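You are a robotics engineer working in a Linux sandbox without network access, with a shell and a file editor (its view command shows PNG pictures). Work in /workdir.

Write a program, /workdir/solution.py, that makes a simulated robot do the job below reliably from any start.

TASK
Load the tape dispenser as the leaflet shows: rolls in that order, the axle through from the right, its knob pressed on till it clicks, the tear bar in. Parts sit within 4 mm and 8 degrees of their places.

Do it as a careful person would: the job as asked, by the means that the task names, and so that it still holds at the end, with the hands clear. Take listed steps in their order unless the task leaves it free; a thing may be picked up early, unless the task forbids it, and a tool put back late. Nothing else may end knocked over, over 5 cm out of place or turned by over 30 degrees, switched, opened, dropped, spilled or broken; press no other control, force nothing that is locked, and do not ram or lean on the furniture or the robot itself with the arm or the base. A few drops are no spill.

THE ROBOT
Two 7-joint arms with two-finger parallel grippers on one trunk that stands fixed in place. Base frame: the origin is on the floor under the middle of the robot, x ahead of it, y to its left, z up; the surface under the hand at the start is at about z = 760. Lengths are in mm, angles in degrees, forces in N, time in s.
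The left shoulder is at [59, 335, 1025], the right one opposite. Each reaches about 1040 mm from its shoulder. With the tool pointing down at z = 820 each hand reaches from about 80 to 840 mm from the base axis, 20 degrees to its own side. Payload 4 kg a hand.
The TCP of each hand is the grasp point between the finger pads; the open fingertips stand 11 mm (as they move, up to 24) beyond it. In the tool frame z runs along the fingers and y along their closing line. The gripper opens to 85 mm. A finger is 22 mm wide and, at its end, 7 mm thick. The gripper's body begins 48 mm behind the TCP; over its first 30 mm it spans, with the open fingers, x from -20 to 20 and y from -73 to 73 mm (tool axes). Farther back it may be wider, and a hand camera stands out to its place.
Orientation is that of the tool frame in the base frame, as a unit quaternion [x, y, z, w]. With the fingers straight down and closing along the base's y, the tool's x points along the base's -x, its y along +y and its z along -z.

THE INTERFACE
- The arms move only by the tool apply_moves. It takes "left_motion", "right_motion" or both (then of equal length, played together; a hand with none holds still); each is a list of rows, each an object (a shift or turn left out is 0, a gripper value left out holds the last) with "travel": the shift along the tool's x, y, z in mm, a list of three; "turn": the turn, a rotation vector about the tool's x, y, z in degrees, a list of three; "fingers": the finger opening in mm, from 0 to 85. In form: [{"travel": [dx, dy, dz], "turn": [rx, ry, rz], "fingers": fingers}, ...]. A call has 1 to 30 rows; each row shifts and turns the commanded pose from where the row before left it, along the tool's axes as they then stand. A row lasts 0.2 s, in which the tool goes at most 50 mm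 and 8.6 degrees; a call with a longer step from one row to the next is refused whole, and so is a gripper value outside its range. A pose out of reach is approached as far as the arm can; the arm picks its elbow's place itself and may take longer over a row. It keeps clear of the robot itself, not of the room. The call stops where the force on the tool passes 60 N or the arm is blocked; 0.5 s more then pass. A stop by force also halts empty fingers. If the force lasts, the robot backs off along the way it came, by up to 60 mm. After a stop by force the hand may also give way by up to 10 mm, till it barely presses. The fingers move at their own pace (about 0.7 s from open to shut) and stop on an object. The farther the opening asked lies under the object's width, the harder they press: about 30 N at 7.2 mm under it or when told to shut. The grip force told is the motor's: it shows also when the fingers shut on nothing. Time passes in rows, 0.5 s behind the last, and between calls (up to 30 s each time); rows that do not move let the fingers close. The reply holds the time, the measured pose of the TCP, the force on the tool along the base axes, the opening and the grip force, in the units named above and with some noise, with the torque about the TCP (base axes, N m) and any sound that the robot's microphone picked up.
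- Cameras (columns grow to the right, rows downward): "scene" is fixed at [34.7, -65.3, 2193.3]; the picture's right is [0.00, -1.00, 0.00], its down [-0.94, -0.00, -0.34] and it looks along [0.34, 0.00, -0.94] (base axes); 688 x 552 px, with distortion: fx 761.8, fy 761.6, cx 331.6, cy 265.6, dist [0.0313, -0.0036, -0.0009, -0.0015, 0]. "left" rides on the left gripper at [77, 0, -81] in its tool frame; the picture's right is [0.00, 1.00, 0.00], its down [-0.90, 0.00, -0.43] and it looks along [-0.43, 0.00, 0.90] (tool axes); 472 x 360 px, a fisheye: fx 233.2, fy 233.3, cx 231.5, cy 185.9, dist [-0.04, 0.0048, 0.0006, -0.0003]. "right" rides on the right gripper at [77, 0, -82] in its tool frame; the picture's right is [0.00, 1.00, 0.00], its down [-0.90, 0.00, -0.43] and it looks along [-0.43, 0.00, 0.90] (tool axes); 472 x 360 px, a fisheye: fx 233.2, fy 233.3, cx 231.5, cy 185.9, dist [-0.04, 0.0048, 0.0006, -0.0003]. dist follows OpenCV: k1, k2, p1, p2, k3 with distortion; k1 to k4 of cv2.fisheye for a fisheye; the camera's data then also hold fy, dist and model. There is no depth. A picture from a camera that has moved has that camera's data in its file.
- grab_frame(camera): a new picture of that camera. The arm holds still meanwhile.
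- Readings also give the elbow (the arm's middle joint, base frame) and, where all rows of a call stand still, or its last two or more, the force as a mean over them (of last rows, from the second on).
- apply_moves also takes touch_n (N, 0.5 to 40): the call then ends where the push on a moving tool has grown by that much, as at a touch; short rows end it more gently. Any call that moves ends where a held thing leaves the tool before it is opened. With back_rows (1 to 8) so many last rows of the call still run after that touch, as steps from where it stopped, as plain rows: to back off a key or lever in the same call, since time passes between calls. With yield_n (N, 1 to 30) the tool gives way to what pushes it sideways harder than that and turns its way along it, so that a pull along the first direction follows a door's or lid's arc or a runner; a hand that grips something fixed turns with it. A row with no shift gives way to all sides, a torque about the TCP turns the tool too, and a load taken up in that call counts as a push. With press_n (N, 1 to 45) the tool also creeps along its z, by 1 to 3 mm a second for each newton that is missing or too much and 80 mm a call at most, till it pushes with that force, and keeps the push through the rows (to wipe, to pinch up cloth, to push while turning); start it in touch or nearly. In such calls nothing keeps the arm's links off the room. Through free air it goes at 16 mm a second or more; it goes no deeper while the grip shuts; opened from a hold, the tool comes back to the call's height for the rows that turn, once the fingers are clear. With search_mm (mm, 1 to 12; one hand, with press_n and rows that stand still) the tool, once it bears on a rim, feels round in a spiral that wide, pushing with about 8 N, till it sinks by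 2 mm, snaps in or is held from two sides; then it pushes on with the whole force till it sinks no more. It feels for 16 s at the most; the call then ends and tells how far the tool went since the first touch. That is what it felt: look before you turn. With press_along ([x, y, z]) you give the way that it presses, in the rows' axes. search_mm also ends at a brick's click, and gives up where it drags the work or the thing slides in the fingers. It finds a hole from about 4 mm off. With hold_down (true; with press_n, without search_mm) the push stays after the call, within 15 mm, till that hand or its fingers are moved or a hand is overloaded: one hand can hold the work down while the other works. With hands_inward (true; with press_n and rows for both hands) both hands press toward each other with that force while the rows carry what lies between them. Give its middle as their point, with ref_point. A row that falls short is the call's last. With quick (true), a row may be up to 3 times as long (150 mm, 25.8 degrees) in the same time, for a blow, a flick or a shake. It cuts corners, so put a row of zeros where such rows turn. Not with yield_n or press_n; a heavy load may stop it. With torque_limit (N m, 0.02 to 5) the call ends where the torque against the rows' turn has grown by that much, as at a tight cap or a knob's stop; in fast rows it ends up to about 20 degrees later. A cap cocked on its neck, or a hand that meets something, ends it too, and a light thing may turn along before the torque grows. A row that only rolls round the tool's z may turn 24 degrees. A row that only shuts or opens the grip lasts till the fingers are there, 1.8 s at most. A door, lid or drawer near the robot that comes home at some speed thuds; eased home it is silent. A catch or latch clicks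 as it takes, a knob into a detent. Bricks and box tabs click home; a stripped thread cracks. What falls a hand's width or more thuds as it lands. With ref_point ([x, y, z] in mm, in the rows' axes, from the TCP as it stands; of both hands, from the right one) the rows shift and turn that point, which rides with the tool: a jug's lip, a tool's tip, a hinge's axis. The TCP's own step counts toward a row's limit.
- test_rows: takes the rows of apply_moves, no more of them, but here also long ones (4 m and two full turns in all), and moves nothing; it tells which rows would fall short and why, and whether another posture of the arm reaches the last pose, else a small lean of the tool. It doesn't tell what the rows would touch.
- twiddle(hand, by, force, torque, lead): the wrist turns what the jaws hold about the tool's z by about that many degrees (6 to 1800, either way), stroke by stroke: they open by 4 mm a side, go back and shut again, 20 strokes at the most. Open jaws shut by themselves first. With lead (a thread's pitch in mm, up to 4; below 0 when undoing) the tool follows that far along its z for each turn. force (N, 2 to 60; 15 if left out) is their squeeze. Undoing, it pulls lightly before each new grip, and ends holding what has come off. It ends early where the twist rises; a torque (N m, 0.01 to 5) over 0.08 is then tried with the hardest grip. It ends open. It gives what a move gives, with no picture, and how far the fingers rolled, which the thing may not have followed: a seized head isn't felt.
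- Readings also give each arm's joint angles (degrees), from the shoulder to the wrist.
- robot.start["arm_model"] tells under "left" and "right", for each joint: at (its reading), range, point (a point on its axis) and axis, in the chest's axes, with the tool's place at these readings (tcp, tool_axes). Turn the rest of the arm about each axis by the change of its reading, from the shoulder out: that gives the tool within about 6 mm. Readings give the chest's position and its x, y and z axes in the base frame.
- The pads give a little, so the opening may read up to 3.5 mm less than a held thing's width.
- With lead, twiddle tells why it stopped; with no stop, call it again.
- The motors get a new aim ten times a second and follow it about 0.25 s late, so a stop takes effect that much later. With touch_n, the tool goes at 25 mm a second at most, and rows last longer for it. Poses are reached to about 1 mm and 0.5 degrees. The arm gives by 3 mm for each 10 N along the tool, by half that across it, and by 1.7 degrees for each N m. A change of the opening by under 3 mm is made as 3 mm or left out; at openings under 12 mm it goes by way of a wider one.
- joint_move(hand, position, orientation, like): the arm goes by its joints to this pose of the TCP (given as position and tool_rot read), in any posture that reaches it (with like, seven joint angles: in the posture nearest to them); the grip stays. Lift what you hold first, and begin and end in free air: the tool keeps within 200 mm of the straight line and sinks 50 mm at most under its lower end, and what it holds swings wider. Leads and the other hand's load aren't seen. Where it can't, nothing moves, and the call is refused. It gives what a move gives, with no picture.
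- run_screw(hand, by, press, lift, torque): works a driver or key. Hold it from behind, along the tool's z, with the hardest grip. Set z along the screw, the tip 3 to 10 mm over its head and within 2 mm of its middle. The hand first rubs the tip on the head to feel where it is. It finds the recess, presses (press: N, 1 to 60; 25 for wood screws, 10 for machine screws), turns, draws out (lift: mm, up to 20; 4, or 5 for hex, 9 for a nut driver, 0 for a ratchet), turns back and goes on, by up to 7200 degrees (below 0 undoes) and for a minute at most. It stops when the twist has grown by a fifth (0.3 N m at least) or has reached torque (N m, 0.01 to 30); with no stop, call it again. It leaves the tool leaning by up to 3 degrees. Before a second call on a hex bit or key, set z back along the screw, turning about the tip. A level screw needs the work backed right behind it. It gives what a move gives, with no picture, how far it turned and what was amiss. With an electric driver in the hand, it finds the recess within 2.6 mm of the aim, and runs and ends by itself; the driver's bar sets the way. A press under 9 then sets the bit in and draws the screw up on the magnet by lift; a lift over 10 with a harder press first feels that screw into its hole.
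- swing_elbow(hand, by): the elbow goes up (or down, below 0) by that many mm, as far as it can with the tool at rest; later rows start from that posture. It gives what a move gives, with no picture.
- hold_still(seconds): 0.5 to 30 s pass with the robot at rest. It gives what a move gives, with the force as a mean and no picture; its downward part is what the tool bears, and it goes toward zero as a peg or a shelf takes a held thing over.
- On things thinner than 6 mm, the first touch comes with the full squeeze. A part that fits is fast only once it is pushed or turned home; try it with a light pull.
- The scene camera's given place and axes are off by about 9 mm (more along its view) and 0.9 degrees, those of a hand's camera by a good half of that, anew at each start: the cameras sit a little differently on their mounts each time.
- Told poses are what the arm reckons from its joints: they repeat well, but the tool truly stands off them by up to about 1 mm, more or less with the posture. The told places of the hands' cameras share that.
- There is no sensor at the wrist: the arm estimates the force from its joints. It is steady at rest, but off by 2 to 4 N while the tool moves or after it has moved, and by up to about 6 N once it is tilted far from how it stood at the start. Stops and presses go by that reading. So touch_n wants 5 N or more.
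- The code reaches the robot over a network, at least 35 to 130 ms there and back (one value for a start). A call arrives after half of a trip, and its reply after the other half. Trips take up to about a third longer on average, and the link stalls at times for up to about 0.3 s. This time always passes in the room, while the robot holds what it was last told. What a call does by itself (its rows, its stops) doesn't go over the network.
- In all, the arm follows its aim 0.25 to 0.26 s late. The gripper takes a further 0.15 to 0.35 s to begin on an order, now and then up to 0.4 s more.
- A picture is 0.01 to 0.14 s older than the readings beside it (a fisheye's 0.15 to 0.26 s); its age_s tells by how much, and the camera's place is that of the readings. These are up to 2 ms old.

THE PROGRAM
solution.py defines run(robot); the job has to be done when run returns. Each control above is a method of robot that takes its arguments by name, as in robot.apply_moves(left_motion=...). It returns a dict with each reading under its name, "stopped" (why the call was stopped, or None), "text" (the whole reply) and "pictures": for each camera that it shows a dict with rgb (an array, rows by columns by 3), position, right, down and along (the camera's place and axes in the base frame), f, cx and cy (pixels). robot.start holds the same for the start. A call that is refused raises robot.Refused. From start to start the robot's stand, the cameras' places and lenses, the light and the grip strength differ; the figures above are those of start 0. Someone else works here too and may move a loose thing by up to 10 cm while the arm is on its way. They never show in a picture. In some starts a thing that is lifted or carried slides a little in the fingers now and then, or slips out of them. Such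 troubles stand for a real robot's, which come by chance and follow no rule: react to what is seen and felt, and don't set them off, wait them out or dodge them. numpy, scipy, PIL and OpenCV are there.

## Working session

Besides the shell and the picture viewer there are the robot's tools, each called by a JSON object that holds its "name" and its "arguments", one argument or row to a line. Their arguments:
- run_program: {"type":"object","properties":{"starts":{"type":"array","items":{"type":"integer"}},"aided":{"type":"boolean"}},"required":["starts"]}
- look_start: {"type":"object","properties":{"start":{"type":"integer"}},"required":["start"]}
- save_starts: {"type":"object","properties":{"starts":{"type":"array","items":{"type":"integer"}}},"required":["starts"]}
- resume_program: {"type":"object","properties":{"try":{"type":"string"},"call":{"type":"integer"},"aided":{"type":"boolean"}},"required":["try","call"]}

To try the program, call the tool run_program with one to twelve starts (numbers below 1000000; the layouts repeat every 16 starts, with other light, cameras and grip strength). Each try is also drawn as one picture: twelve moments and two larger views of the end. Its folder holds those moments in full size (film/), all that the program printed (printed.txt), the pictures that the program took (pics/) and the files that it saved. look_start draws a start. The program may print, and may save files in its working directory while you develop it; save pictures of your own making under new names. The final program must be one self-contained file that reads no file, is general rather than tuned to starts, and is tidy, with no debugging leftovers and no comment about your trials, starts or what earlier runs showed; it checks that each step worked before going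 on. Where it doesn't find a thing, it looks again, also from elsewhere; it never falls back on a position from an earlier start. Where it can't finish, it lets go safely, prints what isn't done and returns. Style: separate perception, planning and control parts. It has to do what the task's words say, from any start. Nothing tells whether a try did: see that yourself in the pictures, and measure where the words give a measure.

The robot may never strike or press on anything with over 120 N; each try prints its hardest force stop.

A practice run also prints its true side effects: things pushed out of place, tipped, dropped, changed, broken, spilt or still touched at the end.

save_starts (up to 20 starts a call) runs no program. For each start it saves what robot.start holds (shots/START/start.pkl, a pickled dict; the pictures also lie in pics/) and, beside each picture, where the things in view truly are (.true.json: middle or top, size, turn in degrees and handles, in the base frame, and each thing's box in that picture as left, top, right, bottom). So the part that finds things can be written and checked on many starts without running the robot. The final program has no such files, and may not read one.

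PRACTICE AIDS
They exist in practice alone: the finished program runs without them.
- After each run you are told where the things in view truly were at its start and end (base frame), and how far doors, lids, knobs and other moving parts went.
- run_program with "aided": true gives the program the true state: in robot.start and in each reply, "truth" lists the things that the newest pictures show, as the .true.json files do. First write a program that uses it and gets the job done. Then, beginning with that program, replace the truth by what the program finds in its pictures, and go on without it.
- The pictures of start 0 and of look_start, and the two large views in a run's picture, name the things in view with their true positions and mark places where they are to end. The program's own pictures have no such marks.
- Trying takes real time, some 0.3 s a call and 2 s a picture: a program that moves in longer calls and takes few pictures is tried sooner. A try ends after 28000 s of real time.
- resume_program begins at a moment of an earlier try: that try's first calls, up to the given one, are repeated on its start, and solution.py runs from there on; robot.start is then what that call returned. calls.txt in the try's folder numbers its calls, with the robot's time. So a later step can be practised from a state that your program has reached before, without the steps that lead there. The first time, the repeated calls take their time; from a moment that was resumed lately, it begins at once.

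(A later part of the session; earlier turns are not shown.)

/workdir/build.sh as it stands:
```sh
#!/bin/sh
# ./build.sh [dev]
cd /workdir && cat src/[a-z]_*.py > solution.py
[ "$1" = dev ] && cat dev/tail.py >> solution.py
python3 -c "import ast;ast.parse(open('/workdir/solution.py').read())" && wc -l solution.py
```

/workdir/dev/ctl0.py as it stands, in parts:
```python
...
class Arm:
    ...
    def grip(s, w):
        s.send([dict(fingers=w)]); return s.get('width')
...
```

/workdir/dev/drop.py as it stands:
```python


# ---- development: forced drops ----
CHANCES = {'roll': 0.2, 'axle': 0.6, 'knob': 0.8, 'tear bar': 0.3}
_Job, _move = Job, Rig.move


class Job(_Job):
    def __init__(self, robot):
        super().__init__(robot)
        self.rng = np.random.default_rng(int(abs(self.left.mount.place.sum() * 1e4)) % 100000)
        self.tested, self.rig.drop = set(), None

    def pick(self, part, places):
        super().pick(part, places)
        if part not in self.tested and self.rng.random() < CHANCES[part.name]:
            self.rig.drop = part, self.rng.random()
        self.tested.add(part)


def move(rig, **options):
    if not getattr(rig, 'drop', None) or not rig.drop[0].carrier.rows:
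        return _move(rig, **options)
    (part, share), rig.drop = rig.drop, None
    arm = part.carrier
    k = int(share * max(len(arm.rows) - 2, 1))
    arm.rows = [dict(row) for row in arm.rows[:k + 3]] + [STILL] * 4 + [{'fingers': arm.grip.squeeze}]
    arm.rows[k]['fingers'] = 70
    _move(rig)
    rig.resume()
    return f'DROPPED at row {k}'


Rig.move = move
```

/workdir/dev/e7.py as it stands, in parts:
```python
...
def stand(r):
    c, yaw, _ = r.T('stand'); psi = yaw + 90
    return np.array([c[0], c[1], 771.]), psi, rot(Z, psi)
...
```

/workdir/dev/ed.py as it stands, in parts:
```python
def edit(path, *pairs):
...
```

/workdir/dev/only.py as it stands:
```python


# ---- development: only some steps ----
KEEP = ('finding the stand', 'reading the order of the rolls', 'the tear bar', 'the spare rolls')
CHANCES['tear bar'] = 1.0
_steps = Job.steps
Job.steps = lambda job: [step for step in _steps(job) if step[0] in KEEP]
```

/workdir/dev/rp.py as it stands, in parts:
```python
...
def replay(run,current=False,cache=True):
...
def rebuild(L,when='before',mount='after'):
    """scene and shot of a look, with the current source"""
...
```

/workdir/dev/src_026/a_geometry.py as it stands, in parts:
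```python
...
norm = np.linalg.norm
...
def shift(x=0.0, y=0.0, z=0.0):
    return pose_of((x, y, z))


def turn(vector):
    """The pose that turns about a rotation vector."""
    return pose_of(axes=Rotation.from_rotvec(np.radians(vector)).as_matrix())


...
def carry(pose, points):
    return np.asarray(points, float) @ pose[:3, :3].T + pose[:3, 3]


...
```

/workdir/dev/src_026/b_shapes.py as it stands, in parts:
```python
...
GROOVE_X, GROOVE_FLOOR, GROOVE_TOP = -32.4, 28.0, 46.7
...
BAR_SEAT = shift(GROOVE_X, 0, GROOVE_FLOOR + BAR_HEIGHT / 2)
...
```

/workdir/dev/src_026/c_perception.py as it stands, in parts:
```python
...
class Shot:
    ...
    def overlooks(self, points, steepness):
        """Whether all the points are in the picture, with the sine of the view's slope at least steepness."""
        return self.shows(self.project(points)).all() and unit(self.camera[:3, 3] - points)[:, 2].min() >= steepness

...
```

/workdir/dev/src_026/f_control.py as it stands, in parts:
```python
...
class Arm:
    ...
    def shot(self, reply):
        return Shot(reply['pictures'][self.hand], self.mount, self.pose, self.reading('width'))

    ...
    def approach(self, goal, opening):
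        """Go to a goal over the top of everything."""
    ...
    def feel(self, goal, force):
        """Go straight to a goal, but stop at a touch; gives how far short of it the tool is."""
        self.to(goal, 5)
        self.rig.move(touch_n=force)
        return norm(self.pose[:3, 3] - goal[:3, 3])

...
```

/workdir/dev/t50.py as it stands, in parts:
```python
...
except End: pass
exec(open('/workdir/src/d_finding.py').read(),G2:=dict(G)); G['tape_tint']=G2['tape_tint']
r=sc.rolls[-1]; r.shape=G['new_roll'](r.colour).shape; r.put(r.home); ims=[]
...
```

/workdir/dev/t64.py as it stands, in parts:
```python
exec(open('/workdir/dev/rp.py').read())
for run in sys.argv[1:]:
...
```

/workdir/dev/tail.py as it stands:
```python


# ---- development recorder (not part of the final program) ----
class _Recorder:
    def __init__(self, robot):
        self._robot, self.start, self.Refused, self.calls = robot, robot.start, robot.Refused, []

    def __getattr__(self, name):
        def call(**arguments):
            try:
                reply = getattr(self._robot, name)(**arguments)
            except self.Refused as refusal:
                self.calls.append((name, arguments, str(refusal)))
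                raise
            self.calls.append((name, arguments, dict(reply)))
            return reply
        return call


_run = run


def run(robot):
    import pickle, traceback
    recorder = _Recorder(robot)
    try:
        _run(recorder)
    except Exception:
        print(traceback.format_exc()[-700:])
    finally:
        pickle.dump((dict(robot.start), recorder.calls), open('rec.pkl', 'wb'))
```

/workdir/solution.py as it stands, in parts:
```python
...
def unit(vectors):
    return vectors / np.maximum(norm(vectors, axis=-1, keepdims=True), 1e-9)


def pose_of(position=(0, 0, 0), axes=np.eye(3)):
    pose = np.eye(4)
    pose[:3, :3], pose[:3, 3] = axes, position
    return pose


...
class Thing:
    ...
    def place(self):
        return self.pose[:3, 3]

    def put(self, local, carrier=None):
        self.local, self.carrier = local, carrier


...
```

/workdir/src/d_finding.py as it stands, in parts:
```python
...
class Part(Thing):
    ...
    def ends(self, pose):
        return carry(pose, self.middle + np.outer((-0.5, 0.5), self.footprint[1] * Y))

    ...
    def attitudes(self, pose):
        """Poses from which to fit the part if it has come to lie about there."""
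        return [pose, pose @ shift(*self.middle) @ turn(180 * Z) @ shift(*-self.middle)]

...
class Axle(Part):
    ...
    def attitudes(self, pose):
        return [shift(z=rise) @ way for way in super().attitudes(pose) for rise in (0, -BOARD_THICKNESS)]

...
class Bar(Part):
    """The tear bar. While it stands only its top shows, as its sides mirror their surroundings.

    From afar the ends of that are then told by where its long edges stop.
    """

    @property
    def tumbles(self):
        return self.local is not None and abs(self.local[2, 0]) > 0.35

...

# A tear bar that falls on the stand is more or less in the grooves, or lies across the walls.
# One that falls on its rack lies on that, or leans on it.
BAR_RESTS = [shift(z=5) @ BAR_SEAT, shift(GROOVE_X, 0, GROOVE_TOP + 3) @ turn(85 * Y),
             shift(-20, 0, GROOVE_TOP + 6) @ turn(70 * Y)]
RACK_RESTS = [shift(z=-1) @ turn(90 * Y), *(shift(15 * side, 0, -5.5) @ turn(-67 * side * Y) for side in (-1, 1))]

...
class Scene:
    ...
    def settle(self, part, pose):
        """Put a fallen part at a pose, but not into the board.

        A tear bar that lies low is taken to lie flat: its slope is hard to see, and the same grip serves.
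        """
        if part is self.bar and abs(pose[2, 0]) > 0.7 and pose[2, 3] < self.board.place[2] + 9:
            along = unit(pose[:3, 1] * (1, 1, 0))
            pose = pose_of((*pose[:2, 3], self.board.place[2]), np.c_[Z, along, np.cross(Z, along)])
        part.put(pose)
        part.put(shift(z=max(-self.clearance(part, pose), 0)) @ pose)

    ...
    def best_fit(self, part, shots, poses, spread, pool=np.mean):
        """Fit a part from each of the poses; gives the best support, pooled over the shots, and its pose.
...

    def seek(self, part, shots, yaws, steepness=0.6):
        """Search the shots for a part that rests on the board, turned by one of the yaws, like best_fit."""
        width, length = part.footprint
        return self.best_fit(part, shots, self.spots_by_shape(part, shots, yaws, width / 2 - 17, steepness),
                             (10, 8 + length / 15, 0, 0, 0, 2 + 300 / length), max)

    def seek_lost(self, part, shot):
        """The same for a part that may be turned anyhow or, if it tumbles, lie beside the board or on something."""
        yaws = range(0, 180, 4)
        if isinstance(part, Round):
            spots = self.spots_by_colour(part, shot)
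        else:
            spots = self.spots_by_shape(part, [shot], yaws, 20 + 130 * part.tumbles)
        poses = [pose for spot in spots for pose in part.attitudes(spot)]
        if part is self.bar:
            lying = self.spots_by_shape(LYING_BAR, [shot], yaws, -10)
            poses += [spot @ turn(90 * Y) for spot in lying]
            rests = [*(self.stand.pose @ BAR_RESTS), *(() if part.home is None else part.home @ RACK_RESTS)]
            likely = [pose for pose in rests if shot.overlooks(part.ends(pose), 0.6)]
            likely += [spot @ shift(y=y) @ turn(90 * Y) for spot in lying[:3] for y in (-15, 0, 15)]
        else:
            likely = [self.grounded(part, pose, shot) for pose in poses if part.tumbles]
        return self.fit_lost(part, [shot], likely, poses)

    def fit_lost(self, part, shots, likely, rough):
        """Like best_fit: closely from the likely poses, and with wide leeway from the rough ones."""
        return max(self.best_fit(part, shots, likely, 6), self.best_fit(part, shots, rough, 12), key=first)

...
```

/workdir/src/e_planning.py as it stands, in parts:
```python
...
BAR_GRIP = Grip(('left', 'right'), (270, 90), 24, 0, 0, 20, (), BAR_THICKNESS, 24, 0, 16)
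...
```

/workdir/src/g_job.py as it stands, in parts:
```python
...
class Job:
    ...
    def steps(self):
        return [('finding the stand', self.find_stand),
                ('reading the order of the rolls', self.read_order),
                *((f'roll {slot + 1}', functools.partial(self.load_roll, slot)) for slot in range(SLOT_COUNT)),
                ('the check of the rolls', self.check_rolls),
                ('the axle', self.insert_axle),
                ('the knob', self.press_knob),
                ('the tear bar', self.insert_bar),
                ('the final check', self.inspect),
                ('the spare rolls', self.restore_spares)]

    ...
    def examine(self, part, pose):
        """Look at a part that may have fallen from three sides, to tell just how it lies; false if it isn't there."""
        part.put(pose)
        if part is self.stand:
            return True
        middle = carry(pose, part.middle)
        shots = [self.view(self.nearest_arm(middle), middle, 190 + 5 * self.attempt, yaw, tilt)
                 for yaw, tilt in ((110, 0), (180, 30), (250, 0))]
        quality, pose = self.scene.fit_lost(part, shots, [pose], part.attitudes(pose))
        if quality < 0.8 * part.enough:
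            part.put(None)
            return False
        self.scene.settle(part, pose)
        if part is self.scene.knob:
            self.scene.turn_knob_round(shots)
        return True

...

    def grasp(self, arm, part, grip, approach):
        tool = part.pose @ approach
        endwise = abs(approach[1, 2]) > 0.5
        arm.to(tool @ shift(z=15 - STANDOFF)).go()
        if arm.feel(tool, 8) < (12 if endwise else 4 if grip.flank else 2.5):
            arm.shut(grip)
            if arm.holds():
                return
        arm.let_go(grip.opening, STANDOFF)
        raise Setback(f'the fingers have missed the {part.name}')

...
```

View /workdir/view/a.png

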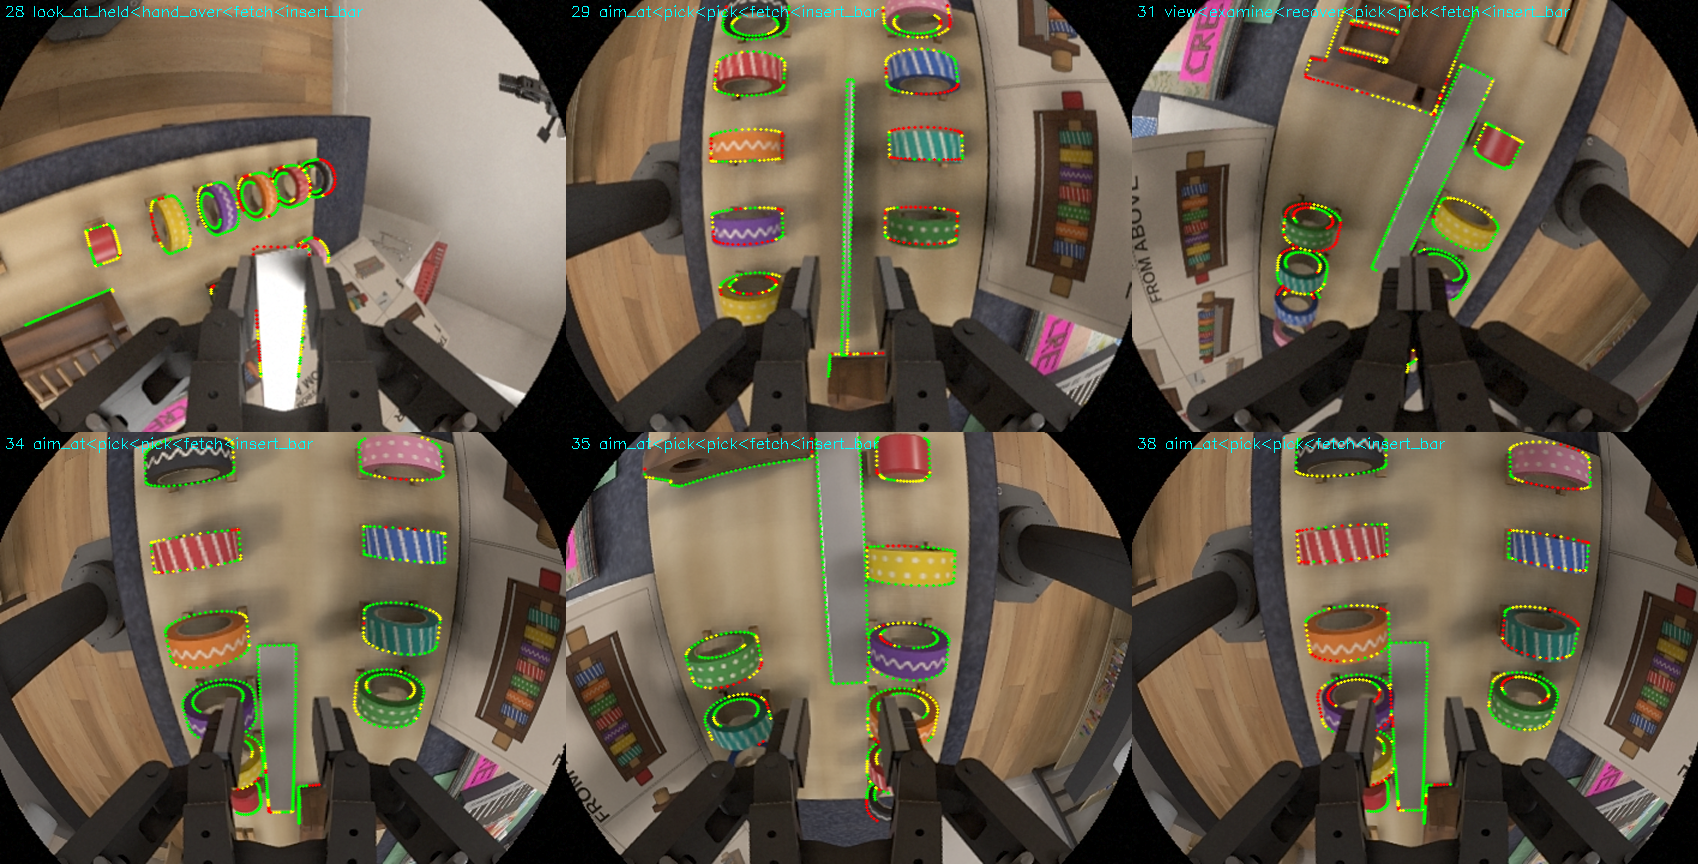

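```bash
cd /workdir && cat > /tmp/e3.py <<'EOF'
exec(open('/workdir/dev/ed.py').read())
edit('d_finding.py',
('''# A tear bar that falls on the stand is more or less in the grooves, or lies across the walls.
# One that falls on its rack lies on that, or leans on it.
BAR_RESTS = [shift(z=5) @ BAR_SEAT, shift(GROOVE_X, 0, GROOVE_TOP + 3) @ turn(85 * Y),
             shift(-20, 0, GROOVE_TOP + 6) @ turn(70 * Y)]
''','''# A tear bar that falls on the stand is more or less in the grooves, lies across the walls, or leans on the front.
# One that falls on its rack lies on that, or leans on it.
BAR_RESTS = [shift(z=5) @ BAR_SEAT, shift(GROOVE_X, 0, GROOVE_TOP + 3) @ turn(85 * Y),
             shift(-20, 0, GROOVE_TOP + 6) @ turn(70 * Y), shift(-46, 0, 12), shift(-49, 0, 10) @ turn(40 * Y)]
'''),
('''            rests = [*(self.stand.pose @ BAR_RESTS), *(() if part.home is None else part.home @ RACK_RESTS)]
            likely = [pose for pose in rests if shot.overlooks(part.ends(pose), 0.6)]
''','''            likely = [pose for pose in self.rests(part) if shot.overlooks(part.ends(pose), 0.6)]
'''),
('''    def seek(self, part, shots, yaws, steepness=0.6):''',
'''    def rests(self, part):
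        """The poses, other than on the bare board, that a part is known to fall into."""
        if part is not self.bar:
            return []
        return [*(self.stand.pose @ BAR_RESTS), *(() if part.home is None else part.home @ RACK_RESTS)]

    def seek(self, part, shots, yaws, steepness=0.6):'''))
edit('g_job.py',
('''        quality, pose = self.scene.fit_lost(part, shots, [pose], part.attitudes(pose))
''','''        rests = [rest for rest in self.scene.rests(part) if norm(rest[:3, 3] - middle) < 60]
        quality, pose = self.scene.fit_lost(part, shots, [pose, *rests], part.attitudes(pose))
'''),
('''        endwise = abs(approach[1, 2]) > 0.5
''','''        allowance = 12 if abs(approach[1, 2]) > 0.5 else 5 if grip is BAR_GRIP else 2.5
'''),
("if arm.feel(tool, 8) < (12 if endwise else 4 if grip.flank else 2.5):", "if arm.feel(tool, 8) < allowance:"),
('''    def grasp(self, arm, part, grip, approach):
''','''    def grasp(self, arm, part, grip, approach):
        """Shut the fingers on a part. If they have touched down early, enough of it may still be between them."""
'''))
EOF
python3 /tmp/e3.py && ./build.sh && cat > dev/t66.py <<'EOF'
exec(open('/workdir/dev/rp.py').read())
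for run in sys.argv[1:]:
  Ls=replay(run); home=[p['pose'] for L in Ls for p in L['after']['parts'] if p['name']=='tear bar'][0]
  idx=[i for i,L in enumerate(Ls) if L['stack'].startswith('view<examine') and 'insert_bar' in L['stack']]
  for k in range(0,len(idx),3):
    i=idx[k]; sc,s,by=rebuild(Ls[i],'before'); shots=[rebuild(Ls[j],'before')[1] for j in idx[k:k+3]]
    part=sc.bar; part.home=home; pose=part.pose; middle=carry(pose,part.middle)
    rests=[r for r in sc.rests(part) if norm(r[:3,3]-middle)<60]
    out=[]
    for p0 in [pose,*rests]:
        q,p=sc.best_fit(part,shots,[p0],6); out.append(f'{q:.2f}'+('' if p is None else f'{p[:3,3].round().astype(int).tolist()}{np.degrees(np.arcsin(min(abs(p[2,0]),1))):.0f}'))
    print(run,i,pose[:3,3].round(),*out)
EOF
timeout 550 python3 dev/t66.py 029_start49 029_start48 029_start47 029_start42 029_start44 029_start45 029_start50 029_start51
```

```text
2049 solution.py
029_start49 21 [524. -60. 810.] 0.40[517, -59, 821]0 0.40[517, -60, 822]0 0.15[525, -57, 815]84 0.05[539, -64, 823]69 0.79[512, -69, 783]0 0.79[508, -69, 783]19
029_start49 29 [524. -63. 811.] 0.39[517, -59, 819]0 0.38[517, -58, 824]0 0.11[526, -50, 815]88 0.03[539, -62, 823]69 0.78[512, -68, 781]0 0.30[508, -68, 781]22
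029_start49 39 [524. -60. 809.] 0.43[516, -59, 815]0 0.44[516, -59, 816]0 0.13[525, -47, 815]79 0.04[539, -62, 823]70 0.79[512, -67, 783]0 0.23[507, -67, 782]22
029_start48 16 [ 549. -121.  781.] 0.74[548, -123, 783]0 0.09[578, -85, 824]0 0.08[576, -111, 818]83 0.03[594, -110, 827]70 0.35[566, -124, 774]0 0.10[553, -115, 778]43 0.01[498, -148, 783]90 0.05[516, -149, 778]68
029_start47 17 [ 618. -201.  774.] 0.58[618, -201, 779]54 0.25[615, -203, 782]90 0.00 0.57[618, -201, 779]54
029_start47 24 [ 618. -197.  773.] 0.49[616, -200, 773]90 0.27[660, -148, 789]0 0.00 0.05[607, -202, 782]90 0.05[577, -199, 774]68 0.51[618, -201, 780]52
029_start47 31 [650. -11. 773.] 0.74[649, -12, 773]90
029_start42 15 [ 602. -105.  797.] 0.75[600, -101, 783]0 0.10[609, -98, 783]90 0.23[593, -100, 786]44 0.11[609, -103, 787]44
029_start44 15 [ 527. -189.  789.] 0.72[527, -189, 781]0 0.16[576, -139, 819]0 0.03[573, -161, 818]90 0.20[559, -147, 790]0 0.00 0.04[498, -200, 783]90 0.05[484, -201, 777]80 0.27[517, -190, 791]72
029_start45 15 [ 599. -100.  780.] 0.83[600, -101, 783]0 0.10[609, -97, 783]90 0.23[593, -102, 787]39 0.81[603, -101, 783]17
029_start50 15 [ 601. -250.  781.] 0.78[600, -250, 783]0 0.15[589, -248, 783]90 0.27[593, -250, 785]42 0.15[608, -251, 788]42
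029_start51 15 [ 483. -200.  776.] 0.68[483, -200, 777]53 0.03[498, -198, 783]90 0.68[483, -200, 777]53 0.06[515, -200, 779]87
```

```bash
cd /workdir && cat > /tmp/e4.py <<'EOF'
exec(open('/workdir/dev/ed.py').read())
edit('d_finding.py',
('''        A tear bar that lies low is taken to lie flat: its slope is hard to see, and the same grip serves.
        """
        if part is self.bar and abs(pose[2, 0]) > 0.7 and pose[2, 3] < self.board.place[2] + 9:
            along = unit(pose[:3, 1] * (1, 1, 0))
            pose = pose_of((*pose[:2, 3], self.board.place[2]), np.c_[Z, along, np.cross(Z, along)])
        part.put(pose)
''','''        The tear bar's lean is hard to see, and needs no other grip: it is taken to stand upright or to lie flat.
        """
        part.put(pose)
        if part is self.bar and not part.tumbles:
            lean = np.degrees(np.arctan2(pose[2, 0], pose[2, 2]))
            pose = pose @ shift(*part.middle) @ turn(lean * Y) @ shift(*-part.middle)
        elif part is self.bar and abs(pose[2, 0]) > 0.7 and pose[2, 3] < self.board.place[2] + 9:
            along = unit(pose[:3, 1] * (1, 1, 0))
            pose = pose_of((*pose[:2, 3], self.board.place[2]), np.c_[Z, along, np.cross(Z, along)])
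'''))
EOF
python3 /tmp/e4.py && ./build.sh && cat > /tmp/t.py <<'EOF'
exec(open('/workdir/dev/rp.py').read())
Ls=replay('029_start49'); sc,s,by=rebuild(Ls[21],'before')
for lean in (15,-15,19,40,55,-60,100):
    p=shift(508,-69,779)@turn(5*Z)@turn(lean*Y); sc.settle(sc.bar,p); print(lean,sc.bar.pose.round(2)[:3].tolist())
EOF
python3 /tmp/t.py;  ./build.sh && sed 's/self.rig.drop = part, self.rng.random()/self.rig.drop = part, 0.15 + 0.5 * self.rng.random()/' dev/drop.py >> solution.py && cat dev/only.py dev/tail.py >> solution.py
```

```text
2052 solution.py
15 [[1.0, -0.09, -0.0, 511.09], [0.09, 1.0, 0.0, -68.73], [0.0, 0.0, 1.0, 778.59]]
-15 [[1.0, -0.09, 0.0, 504.91], [0.09, 1.0, -0.0, -69.27], [-0.0, 0.0, 1.0, 778.59]]
19 [[1.0, -0.09, -0.0, 511.89], [0.09, 1.0, -0.0, -68.66], [-0.0, 0.0, 1.0, 778.35]]
40 [[0.76, -0.09, 0.64, 508.0], [0.07, 1.0, 0.06, -69.0], [-0.64, 0.0, 0.77, 782.1]]
55 [[0.0, -0.09, -1.0, 508.0], [0.0, 1.0, -0.09, -69.0], [1.0, 0.0, 0.0, 773.62]]
-60 [[0.0, -0.09, -1.0, 508.0], [0.0, 1.0, -0.09, -69.0], [1.0, 0.0, 0.0, 773.62]]
100 [[0.0, -0.09, -1.0, 508.0], [0.0, 1.0, -0.09, -69.0], [1.0, 0.0, 0.0, 773.62]]
2052 solution.py
```

{"name": "run_program", "arguments": {
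  "starts": [49,48,52,53,54,55,56,57]
}}

```text
start 49: the program ran to its end; ended at 382 s after 162 calls; force stops 0; side effects: none; picture: runs/030_start49/film.png
truly, at the start (base frame, mm): teal tape roll middle [574.0, 194.0, 794.0], turned 0.0 degrees; yellow tape roll middle [463.0, 98.0, 794.0], turned 0.0 degrees; purple tape roll middle [464.0, 146.0, 794.0], turned 0.0 degrees; red tape roll middle [464.0, 242.0, 794.0], turned 0.0 degrees; green tape roll middle [574.0, 146.0, 794.0], turned 0.0 degrees; orange tape roll middle [464.0, 194.0, 794.0], turned 0.0 degrees; blue tape roll middle [574.0, 242.0, 794.0], turned 0.0 degrees; wooden axle middle [463.0, -340.0, 796.0], turned 0.0 degrees; tear bar middle [450.0, -100.0, 783.0], turned -90.0 degrees; red axle knob middle [464.0, 40.0, 785.0], turned 180.0 degrees; black tape roll middle [464.0, 290.0, 794.0], turned 0.0 degrees; pink tape roll middle [574.0, 290.0, 794.0], turned 0.0 degrees; tape stand middle [557.0, -60.0, 799.0], turned -90.0 degrees; tape project board middle [525.0, -80.0, 776.0], turned -90.0 degrees; tape dispenser leaflet middle [732.0, 300.0, 893.0], turned -90.0 degrees; green marker middle [725.0, -90.0, 789.0], turned -179.0 degrees
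truly, at the end (base frame, mm): teal tape roll middle [574.0, 194.0, 794.0], turned 0.0 degrees; yellow tape roll middle [463.0, 98.0, 794.0], turned 0.0 degrees; purple tape roll middle [464.0, 146.0, 794.0], turned 0.0 degrees; red tape roll middle [464.0, 242.0, 794.0], turned 0.0 degrees; green tape roll middle [574.0, 146.0, 794.0], turned 0.0 degrees; orange tape roll middle [464.0, 194.0, 794.0], turned 0.0 degrees; blue tape roll middle [574.0, 242.0, 794.0], turned 0.0 degrees; wooden axle middle [463.0, -340.0, 796.0], turned 0.0 degrees; tear bar middle [526.0, -60.0, 811.0], turned -89.0 degrees; red axle knob middle [464.0, 40.0, 785.0], turned 180.0 degrees; black tape roll middle [464.0, 290.0, 794.0], turned 0.0 degrees; pink tape roll middle [574.0, 290.0, 794.0], turned 0.0 degrees; tape dispenser leaflet middle [732.0, 300.0, 893.0], turned -90.0 degrees
the tear bar: DROPPED at row 3
the tear bar: there is no room to grip the tear bar
the tear bar: there is no room to grip the tear bar
the tear bar: the fingers have missed the tear bar
the tear bar: stopped in row 1 (right hand): the held thing left the tool; the commanded pose is now the measured one
the tear bar: the fingers have missed the tear bar
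The dispenser is loaded.

start 48: the program ran to its end; ended at 146 s after 65 calls; force stops 0; side effects: none; picture: runs/030_start48/film.png
truly, at the start (base frame, mm): teal tape roll middle [624.0, 144.0, 794.0], turned 0.0 degrees; yellow tape roll middle [513.0, 48.0, 794.0], turned 0.0 degrees; purple tape roll middle [513.0, 96.0, 794.0], turned 0.0 degrees; red tape roll middle [514.0, 192.0, 794.0], turned 0.0 degrees; green tape roll middle [623.0, 96.0, 794.0], turned 0.0 degrees; orange tape roll middle [514.0, 144.0, 794.0], turned 0.0 degrees; blue tape roll middle [624.0, 192.0, 794.0], turned 0.0 degrees; wooden axle middle [513.0, -391.0, 796.0], turned 0.0 degrees; tear bar middle [500.0, -150.0, 783.0], turned -90.0 degrees; red axle knob middle [514.0, -10.0, 785.0], turned 180.0 degrees; black tape roll middle [514.0, 240.0, 794.0], turned 0.0 degrees; pink tape roll middle [624.0, 240.0, 794.0], turned 0.0 degrees; tape dispenser leaflet middle [782.0, 250.0, 893.0], turned -90.0 degrees; tape project board middle [575.0, -130.0, 776.0], turned -90.0 degrees; tape stand middle [607.0, -110.0, 799.0], turned -90.0 degrees
truly, at the end (base frame, mm): teal tape roll middle [624.0, 144.0, 794.0], turned 0.0 degrees; yellow tape roll middle [513.0, 48.0, 794.0], turned 0.0 degrees; purple tape roll middle [513.0, 96.0, 794.0], turned 0.0 degrees; red tape roll middle [514.0, 192.0, 794.0], turned 0.0 degrees; green tape roll middle [623.0, 96.0, 794.0], turned 0.0 degrees; orange tape roll middle [514.0, 144.0, 794.0], turned 0.0 degrees; blue tape roll middle [624.0, 192.0, 794.0], turned 0.0 degrees; wooden axle middle [513.0, -391.0, 796.0], turned 0.0 degrees; tear bar middle [575.0, -109.0, 811.0], turned -90.0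 degrees; red axle knob middle [514.0, -10.0, 785.0], turned 180.0 degrees; black tape roll middle [514.0, 240.0, 794.0], turned 0.0 degrees; pink tape roll middle [624.0, 240.0, 794.0], turned 0.0 degrees
the tear bar: DROPPED at row 3
The dispenser is loaded.

start 52: the program ran to its end; ended at 266 s after 122 calls; force stops 0; side effects: none; picture: runs/030_start52/film.png
truly, at the start (base frame, mm): teal tape roll middle [724.0, 194.0, 794.0], turned 0.0 degrees; yellow tape roll middle [613.0, 98.0, 794.0], turned 0.0 degrees; purple tape roll middle [614.0, 146.0, 794.0], turned 0.0 degrees; red tape roll middle [614.0, 242.0, 794.0], turned 0.0 degrees; green tape roll middle [724.0, 146.0, 794.0], turned 0.0 degrees; orange tape roll middle [614.0, 194.0, 794.0], turned 0.0 degrees; blue tape roll middle [724.0, 242.0, 794.0], turned 0.0 degrees; wooden axle middle [613.0, -341.0, 796.0], turned 0.0 degrees; tear bar middle [600.0, -100.0, 783.0], turned -90.0 degrees; red axle knob middle [614.0, 40.0, 785.0], turned 180.0 degrees; black tape roll middle [614.0, 290.0, 794.0], turned 0.0 degrees; pink tape roll middle [724.0, 290.0, 794.0], turned 0.0 degrees; tape project board middle [675.0, -80.0, 776.0], turned -90.0 degrees; tape stand middle [707.0, -60.0, 799.0], turned -90.0 degrees; tape dispenser leaflet middle [882.0, 300.0, 893.0], turned -90.0 degrees
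truly, at the end (base frame, mm): teal tape roll middle [724.0, 194.0, 794.0], turned 0.0 degrees; yellow tape roll middle [613.0, 98.0, 794.0], turned 0.0 degrees; purple tape roll middle [614.0, 146.0, 794.0], turned 0.0 degrees; red tape roll middle [614.0, 242.0, 794.0], turned 0.0 degrees; green tape roll middle [724.0, 146.0, 794.0], turned 0.0 degrees; orange tape roll middle [614.0, 194.0, 794.0], turned 0.0 degrees; blue tape roll middle [724.0, 242.0, 794.0], turned 0.0 degrees; wooden axle middle [613.0, -341.0, 796.0], turned 0.0 degrees; tear bar middle [675.0, -61.0, 811.0], turned -90.0 degrees; red axle knob middle [614.0, 40.0, 785.0], turned 180.0 degrees; black tape roll middle [614.0, 290.0, 794.0], turned 0.0 degrees; pink tape roll middle [724.0, 290.0, 794.0], turned 0.0 degrees
the tear bar: DROPPED at row 3
the tear bar: there is no room to grip the tear bar
the tear bar: there is no room to grip the tear bar
the tear bar: the left arm does not reach
the tear bar: the left arm does not reach
The dispenser is loaded.

start 53: the program ran to its end; ended at 150 s after 68 calls; force stops 0; side effects: none; picture: runs/030_start53/film.png
truly, at the start (base frame, mm): teal tape roll middle [723.0, 94.0, 794.0], turned 0.0 degrees; yellow tape roll middle [613.0, -2.0, 794.0], turned 0.0 degrees; purple tape roll middle [613.0, 46.0, 794.0], turned 0.0 degrees; red tape roll middle [614.0, 142.0, 794.0], turned 0.0 degrees; green tape roll middle [723.0, 46.0, 794.0], turned 0.0 degrees; orange tape roll middle [613.0, 94.0, 794.0], turned 0.0 degrees; blue tape roll middle [724.0, 142.0, 794.0], turned 0.0 degrees; wooden axle middle [613.0, -441.0, 796.0], turned 0.0 degrees; tear bar middle [600.0, -200.0, 783.0], turned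 -90.0 degrees; red axle knob middle [614.0, -60.0, 785.0], turned 180.0 degrees; black tape roll middle [614.0, 190.0, 794.0], turned 0.0 degrees; tape project board middle [675.0, -180.0, 776.0], turned -90.0 degrees; tape stand middle [707.0, -160.0, 799.0], turned -90.0 degrees; pink tape roll middle [724.0, 190.0, 794.0], turned 0.0 degrees
truly, at the end (base frame, mm): teal tape roll middle [723.0, 94.0, 794.0], turned 0.0 degrees; yellow tape roll middle [613.0, -2.0, 794.0], turned 0.0 degrees; purple tape roll middle [613.0, 46.0, 794.0], turned 0.0 degrees; red tape roll middle [614.0, 142.0, 794.0], turned 0.0 degrees; green tape roll middle [723.0, 46.0, 794.0], turned 0.0 degrees; orange tape roll middle [613.0, 94.0, 794.0], turned 0.0 degrees; blue tape roll middle [724.0, 142.0, 794.0], turned 0.0 degrees; wooden axle middle [613.0, -441.0, 796.0], turned 0.0 degrees; tear bar middle [675.0, -159.0, 811.0], turned -90.0 degrees; red axle knob middle [614.0, -60.0, 785.0], turned 180.0 degrees; black tape roll middle [614.0, 190.0, 794.0], turned 0.0 degrees
the tear bar: DROPPED at row 3
The dispenser is loaded.

start 54: the program ran to its end; ended at 142 s after 67 calls; force stops 0; side effects: none; picture: runs/030_start54/film.png
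truly, at the start (base frame, mm): teal tape roll middle [624.0, 144.0, 794.0], turned 0.0 degrees; yellow tape roll middle [513.0, 48.0, 794.0], turned 0.0 degrees; purple tape roll middle [513.0, 96.0, 794.0], turned 0.0 degrees; red tape roll middle [514.0, 192.0, 794.0], turned 0.0 degrees; green tape roll middle [623.0, 96.0, 794.0], turned 0.0 degrees; orange tape roll middle [514.0, 144.0, 794.0], turned 0.0 degrees; blue tape roll middle [624.0, 192.0, 794.0], turned 0.0 degrees; wooden axle middle [513.0, -391.0, 796.0], turned 0.0 degrees; tear bar middle [500.0, -150.0, 783.0], turned -90.0 degrees; red axle knob middle [514.0, -10.0, 785.0], turned 180.0 degrees; tape stand middle [607.0, -110.0, 799.0], turned -90.0 degrees; tape project board middle [575.0, -130.0, 776.0], turned -90.0 degrees; green marker middle [775.0, -140.0, 789.0], turned -179.0 degrees; black tape roll middle [514.0, 240.0, 794.0], turned 0.0 degrees; cap of the green marker middle [776.0, -191.0, 790.0], turned -179.0 degrees; blue marker middle [793.0, -139.0, 790.0], turned 0.0 degrees
truly, at the end (base frame, mm): teal tape roll middle [624.0, 144.0, 794.0], turned 0.0 degrees; yellow tape roll middle [514.0, 48.0, 794.0], turned 0.0 degrees; purple tape roll middle [514.0, 96.0, 794.0], turned 0.0 degrees; red tape roll middle [514.0, 192.0, 794.0], turned 0.0 degrees; green tape roll middle [624.0, 96.0, 794.0], turned 0.0 degrees; orange tape roll middle [514.0, 144.0, 794.0], turned 0.0 degrees; blue tape roll middle [624.0, 192.0, 794.0], turned 0.0 degrees; wooden axle middle [513.0, -391.0, 796.0], turned 0.0 degrees; tear bar middle [574.0, -109.0, 811.0], turned -90.0 degrees; red axle knob middle [514.0, -10.0, 785.0], turned 180.0 degrees; black tape roll middle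 [514.0, 240.0, 794.0], turned 0.0 degrees; pink tape roll middle [624.0, 240.0, 794.0], turned 0.0 degrees
the tear bar: DROPPED at row 3
The dispenser is loaded.

start 55: the program ran to its end; ended at 144 s after 65 calls; force stops 0; side effects: none; picture: runs/030_start55/film.png
truly, at the start (base frame, mm): teal tape roll middle [574.0, 194.0, 794.0], turned 0.0 degrees; yellow tape roll middle [463.0, 98.0, 794.0], turned 0.0 degrees; purple tape roll middle [464.0, 146.0, 794.0], turned 0.0 degrees; red tape roll middle [464.0, 242.0, 794.0], turned 0.0 degrees; green tape roll middle [574.0, 146.0, 794.0], turned 0.0 degrees; orange tape roll middle [464.0, 194.0, 794.0], turned 0.0 degrees; blue tape roll middle [574.0, 242.0, 794.0], turned 0.0 degrees; wooden axle middle [463.0, -340.0, 796.0], turned 0.0 degrees; tear bar middle [450.0, -100.0, 783.0], turned -90.0 degrees; red axle knob middle [464.0, 40.0, 785.0], turned 180.0 degrees; black tape roll middle [464.0, 290.0, 794.0], turned 0.0 degrees; pink tape roll middle [574.0, 290.0, 794.0], turned 0.0 degrees; tape stand middle [557.0, -60.0, 799.0], turned -90.0 degrees; tape project board middle [525.0, -80.0, 776.0], turned -90.0 degrees; tape dispenser leaflet middle [732.0, 300.0, 893.0], turned -90.0 degrees; green marker middle [725.0, -90.0, 789.0], turned -179.0 degrees
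truly, at the end (base frame, mm): teal tape roll middle [574.0, 194.0, 794.0], turned 0.0 degrees; yellow tape roll middle [463.0, 98.0, 794.0], turned 0.0 degrees; purple tape roll middle [464.0, 146.0, 794.0], turned 0.0 degrees; red tape roll middle [464.0, 242.0, 794.0], turned 0.0 degrees; green tape roll middle [574.0, 146.0, 794.0], turned 0.0 degrees; orange tape roll middle [464.0, 194.0, 794.0], turned 0.0 degrees; blue tape roll middle [574.0, 242.0, 794.0], turned 0.0 degrees; wooden axle middle [463.0, -340.0, 796.0], turned 0.0 degrees; tear bar middle [524.0, -59.0, 811.0], turned -90.0 degrees; red axle knob middle [464.0, 40.0, 785.0], turned 180.0 degrees; black tape roll middle [464.0, 290.0, 794.0], turned 0.0 degrees; pink tape roll middle [574.0, 290.0, 794.0], turned 0.0 degrees; tape dispenser leaflet middle [732.0, 300.0, 893.0], turned -90.0 degrees
the tear bar: DROPPED at row 1
The dispenser is loaded.

start 56: the program ran to its end; ended at 147 s after 67 calls; force stops 0; side effects: none; picture: runs/030_start56/film.png
truly, at the start (base frame, mm): teal tape roll middle [723.0, 44.0, 794.0], turned 0.0 degrees; yellow tape roll middle [613.0, -52.0, 794.0], turned 0.0 degrees; purple tape roll middle [613.0, -4.0, 794.0], turned 0.0 degrees; red tape roll middle [613.0, 92.0, 794.0], turned 0.0 degrees; green tape roll middle [723.0, -4.0, 794.0], turned 0.0 degrees; orange tape roll middle [613.0, 44.0, 794.0], turned 0.0 degrees; blue tape roll middle [723.0, 92.0, 794.0], turned 0.0 degrees; wooden axle middle [613.0, -491.0, 796.0], turned 0.0 degrees; tear bar middle [600.0, -250.0, 783.0], turned -90.0 degrees; red axle knob middle [614.0, -110.0, 785.0], turned 180.0 degrees; tape project board middle [675.0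, -230.0, 776.0], turned -90.0 degrees; tape stand middle [707.0, -210.0, 799.0], turned -90.0 degrees; black tape roll middle [614.0, 140.0, 794.0], turned 0.0 degrees; pink tape roll middle [724.0, 140.0, 794.0], turned 0.0 degrees
truly, at the end (base frame, mm): teal tape roll middle [723.0, 44.0, 794.0], turned 0.0 degrees; yellow tape roll middle [613.0, -52.0, 794.0], turned 0.0 degrees; purple tape roll middle [613.0, -4.0, 794.0], turned 0.0 degrees; red tape roll middle [613.0, 92.0, 794.0], turned 0.0 degrees; green tape roll middle [723.0, -4.0, 794.0], turned 0.0 degrees; orange tape roll middle [613.0, 44.0, 794.0], turned 0.0 degrees; blue tape roll middle [723.0, 92.0, 794.0], turned 0.0 degrees; wooden axle middle [613.0, -491.0, 796.0], turned 0.0 degrees; tear bar middle [675.0, -209.0, 811.0], turned -90.0 degrees; red axle knob middle [614.0, -110.0, 785.0], turned 180.0 degrees
the tear bar: DROPPED at row 3
The dispenser is loaded.

start 57: the program ran to its end; ended at 141 s after 67 calls; force stops 0; side effects: none; picture: runs/030_start57/film.png
truly, at the start (base frame, mm): teal tape roll middle [623.0, 94.0, 794.0], turned 0.0 degrees; yellow tape roll middle [513.0, -2.0, 794.0], turned 0.0 degrees; purple tape roll middle [513.0, 46.0, 794.0], turned 0.0 degrees; red tape roll middle [513.0, 142.0, 794.0], turned 0.0 degrees; green tape roll middle [623.0, 46.0, 794.0], turned 0.0 degrees; orange tape roll middle [513.0, 94.0, 794.0], turned 0.0 degrees; blue tape roll middle [623.0, 142.0, 794.0], turned 0.0 degrees; wooden axle middle [513.0, -440.0, 796.0], turned 0.0 degrees; tear bar middle [500.0, -200.0, 783.0], turned -90.0 degrees; red axle knob middle [514.0, -60.0, 785.0], turned 180.0 degrees; black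 tape roll middle [513.0, 190.0, 794.0], turned 0.0 degrees; tape stand middle [607.0, -160.0, 799.0], turned -90.0 degrees; tape project board middle [575.0, -180.0, 776.0], turned -90.0 degrees; pink tape roll middle [623.0, 190.0, 794.0], turned 0.0 degrees; tape dispenser leaflet middle [782.0, 200.0, 893.0], turned -90.0 degrees; green marker middle [775.0, -190.0, 789.0], turned -179.0 degrees
truly, at the end (base frame, mm): teal tape roll middle [623.0, 94.0, 794.0], turned 0.0 degrees; yellow tape roll middle [513.0, -2.0, 794.0], turned 0.0 degrees; purple tape roll middle [513.0, 46.0, 794.0], turned 0.0 degrees; red tape roll middle [513.0, 142.0, 794.0], turned 0.0 degrees; green tape roll middle [623.0, 46.0, 794.0], turned 0.0 degrees; orange tape roll middle [513.0, 94.0, 794.0], turned 0.0 degrees; blue tape roll middle [623.0, 142.0, 794.0], turned 0.0 degrees; wooden axle middle [513.0, -440.0, 796.0], turned 0.0 degrees; tear bar middle [575.0, -159.0, 811.0], turned -90.0 degrees; red axle knob middle [514.0, -60.0, 785.0], turned 180.0 degrees; black tape roll middle [513.0, 190.0, 794.0], turned 0.0 degrees
the tear bar: DROPPED at row 1
The dispenser is loaded.
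```

```bash
cd /workdir && cp -r src dev/src_030 && ./build.sh dev && timeout 300 python3 dev/dry.py 2>&1 | tail -8; awk 'length>120{print FILENAME": "FNR}' src/*.py; tail -5 solution.py | cut -c1-80
```

```text
2083 solution.py
   roll l lean 0 tilt 0 yaw 90 carry 2 0.3s;   roll l lean 0 tilt 0 yaw 90 carry 4 0.4s;   roll l lean 0 tilt 0 yaw 90 carry 6 0.3s;   roll l lean 0 tilt 0 yaw 90 carry 10 0.3s;   roll l lean 0 tilt 0 yaw 90 carry 12 0.3s;   roll r lean 0 tilt 0 yaw 90 carry 0 0.3s;   roll r lean 5 tilt 21 yaw 91 carry 3 0.3s;   axle r lean -0 tilt 0 yaw 270 carry 0 0.0s;   knob l lean -0 tilt 0 yaw 270 carry 0 0.1s;   tear l lean -5 tilt 5 yaw 270 carry 3 0.1s;The dispenser is loaded.
0 262 119 {'left': [694.0, 60.0, 318.0], 'right': [691.0, 42.0, 300.0]} 209
   roll l lean 0 tilt 0 yaw 90 carry 0 0.3s;   roll l lean 0 tilt 0 yaw 90 carry 0 0.3s;   roll l lean 0 tilt 0 yaw 90 carry 0 0.3s;   roll l lean 0 tilt 0 yaw 90 carry 0 0.3s;   roll l lean 0 tilt 0 yaw 90 carry 0 0.3s;   roll l lean 0 tilt 0 yaw 90 carry 0 0.3s;   roll l lean 0 tilt 0 yaw 90 carry 3 0.2s;   axle r lean -0 tilt 0 yaw 270 carry 0 0.0s;   knob l lean -0 tilt 0 yaw 270 carry 0 0.1s;   tear l lean -0 tilt 0 yaw 270 carry 0 0.1s;The dispenser is loaded.
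1 257 119 {'left': [698.0, 99.0, 318.0], 'right': [611.0, 57.0, 300.0]} 209
   roll r lean 10 tilt 16 yaw 91 carry 5 0.2s;   roll r lean 0 tilt 0 yaw 90 carry 2 0.2s;   roll r lean 0 tilt 0 yaw 90 carry 0 0.2s;   roll r lean 0 tilt 4 yaw 90 carry 0 0.2s;   roll r lean 0 tilt 12 yaw 90 carry 0 0.2s;   roll r lean 0 tilt 0 yaw 90 carry 0 0.2s;   roll r lean 5 tilt 21 yaw 91 carry 3 0.2s;   axle r lean -0 tilt 0 yaw 270 carry 4 0.0s;   knob l lean -0 tilt 8 yaw 270 carry 26 0.1s;   tear r lean -0 tilt 0 yaw 270 carry 0 0.1s;The dispenser is loaded.
2 261 119 {'left': [699.0, 127.0, 312.0], 'right': [703.0, 51.0, 300.0]} 209
   roll l lean 0 tilt 0 yaw 90 carry 14 0.2s;   roll l lean 0 tilt 0 yaw 90 carry 16 0.2s;   roll l lean 0 tilt 0 yaw 90 carry 18 0.2s;   roll l lean 0 tilt 0 yaw 90 carry 20 0.2s;   roll l lean 0 tilt 4 yaw 90 carry 22 0.2s;   roll l lean 0 tilt 0 yaw 90 carry 28 0.3s;   roll l lean -5 tilt 5 yaw 90 carry 26 0.2s;   axle r lean -0 tilt 0 yaw 270 carry 2 0.0s;   knob l lean -0 tilt 0 yaw 270 carry 10 0.1s;   tear r lean -0 tilt 0 yaw 270 carry 1 0.1s;The dispenser is loaded.
4 260 119 {'left': [701.0, 96.0, 303.0], 'right': [696.0, 63.0, 300.0]} 209
        _run(recorder)
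    except Exception:
        print(traceback.format_exc()[-700:])
    finally:
        pickle.dump((dict(robot.start), recorder.calls), open('rec.pkl', 'wb'))
```

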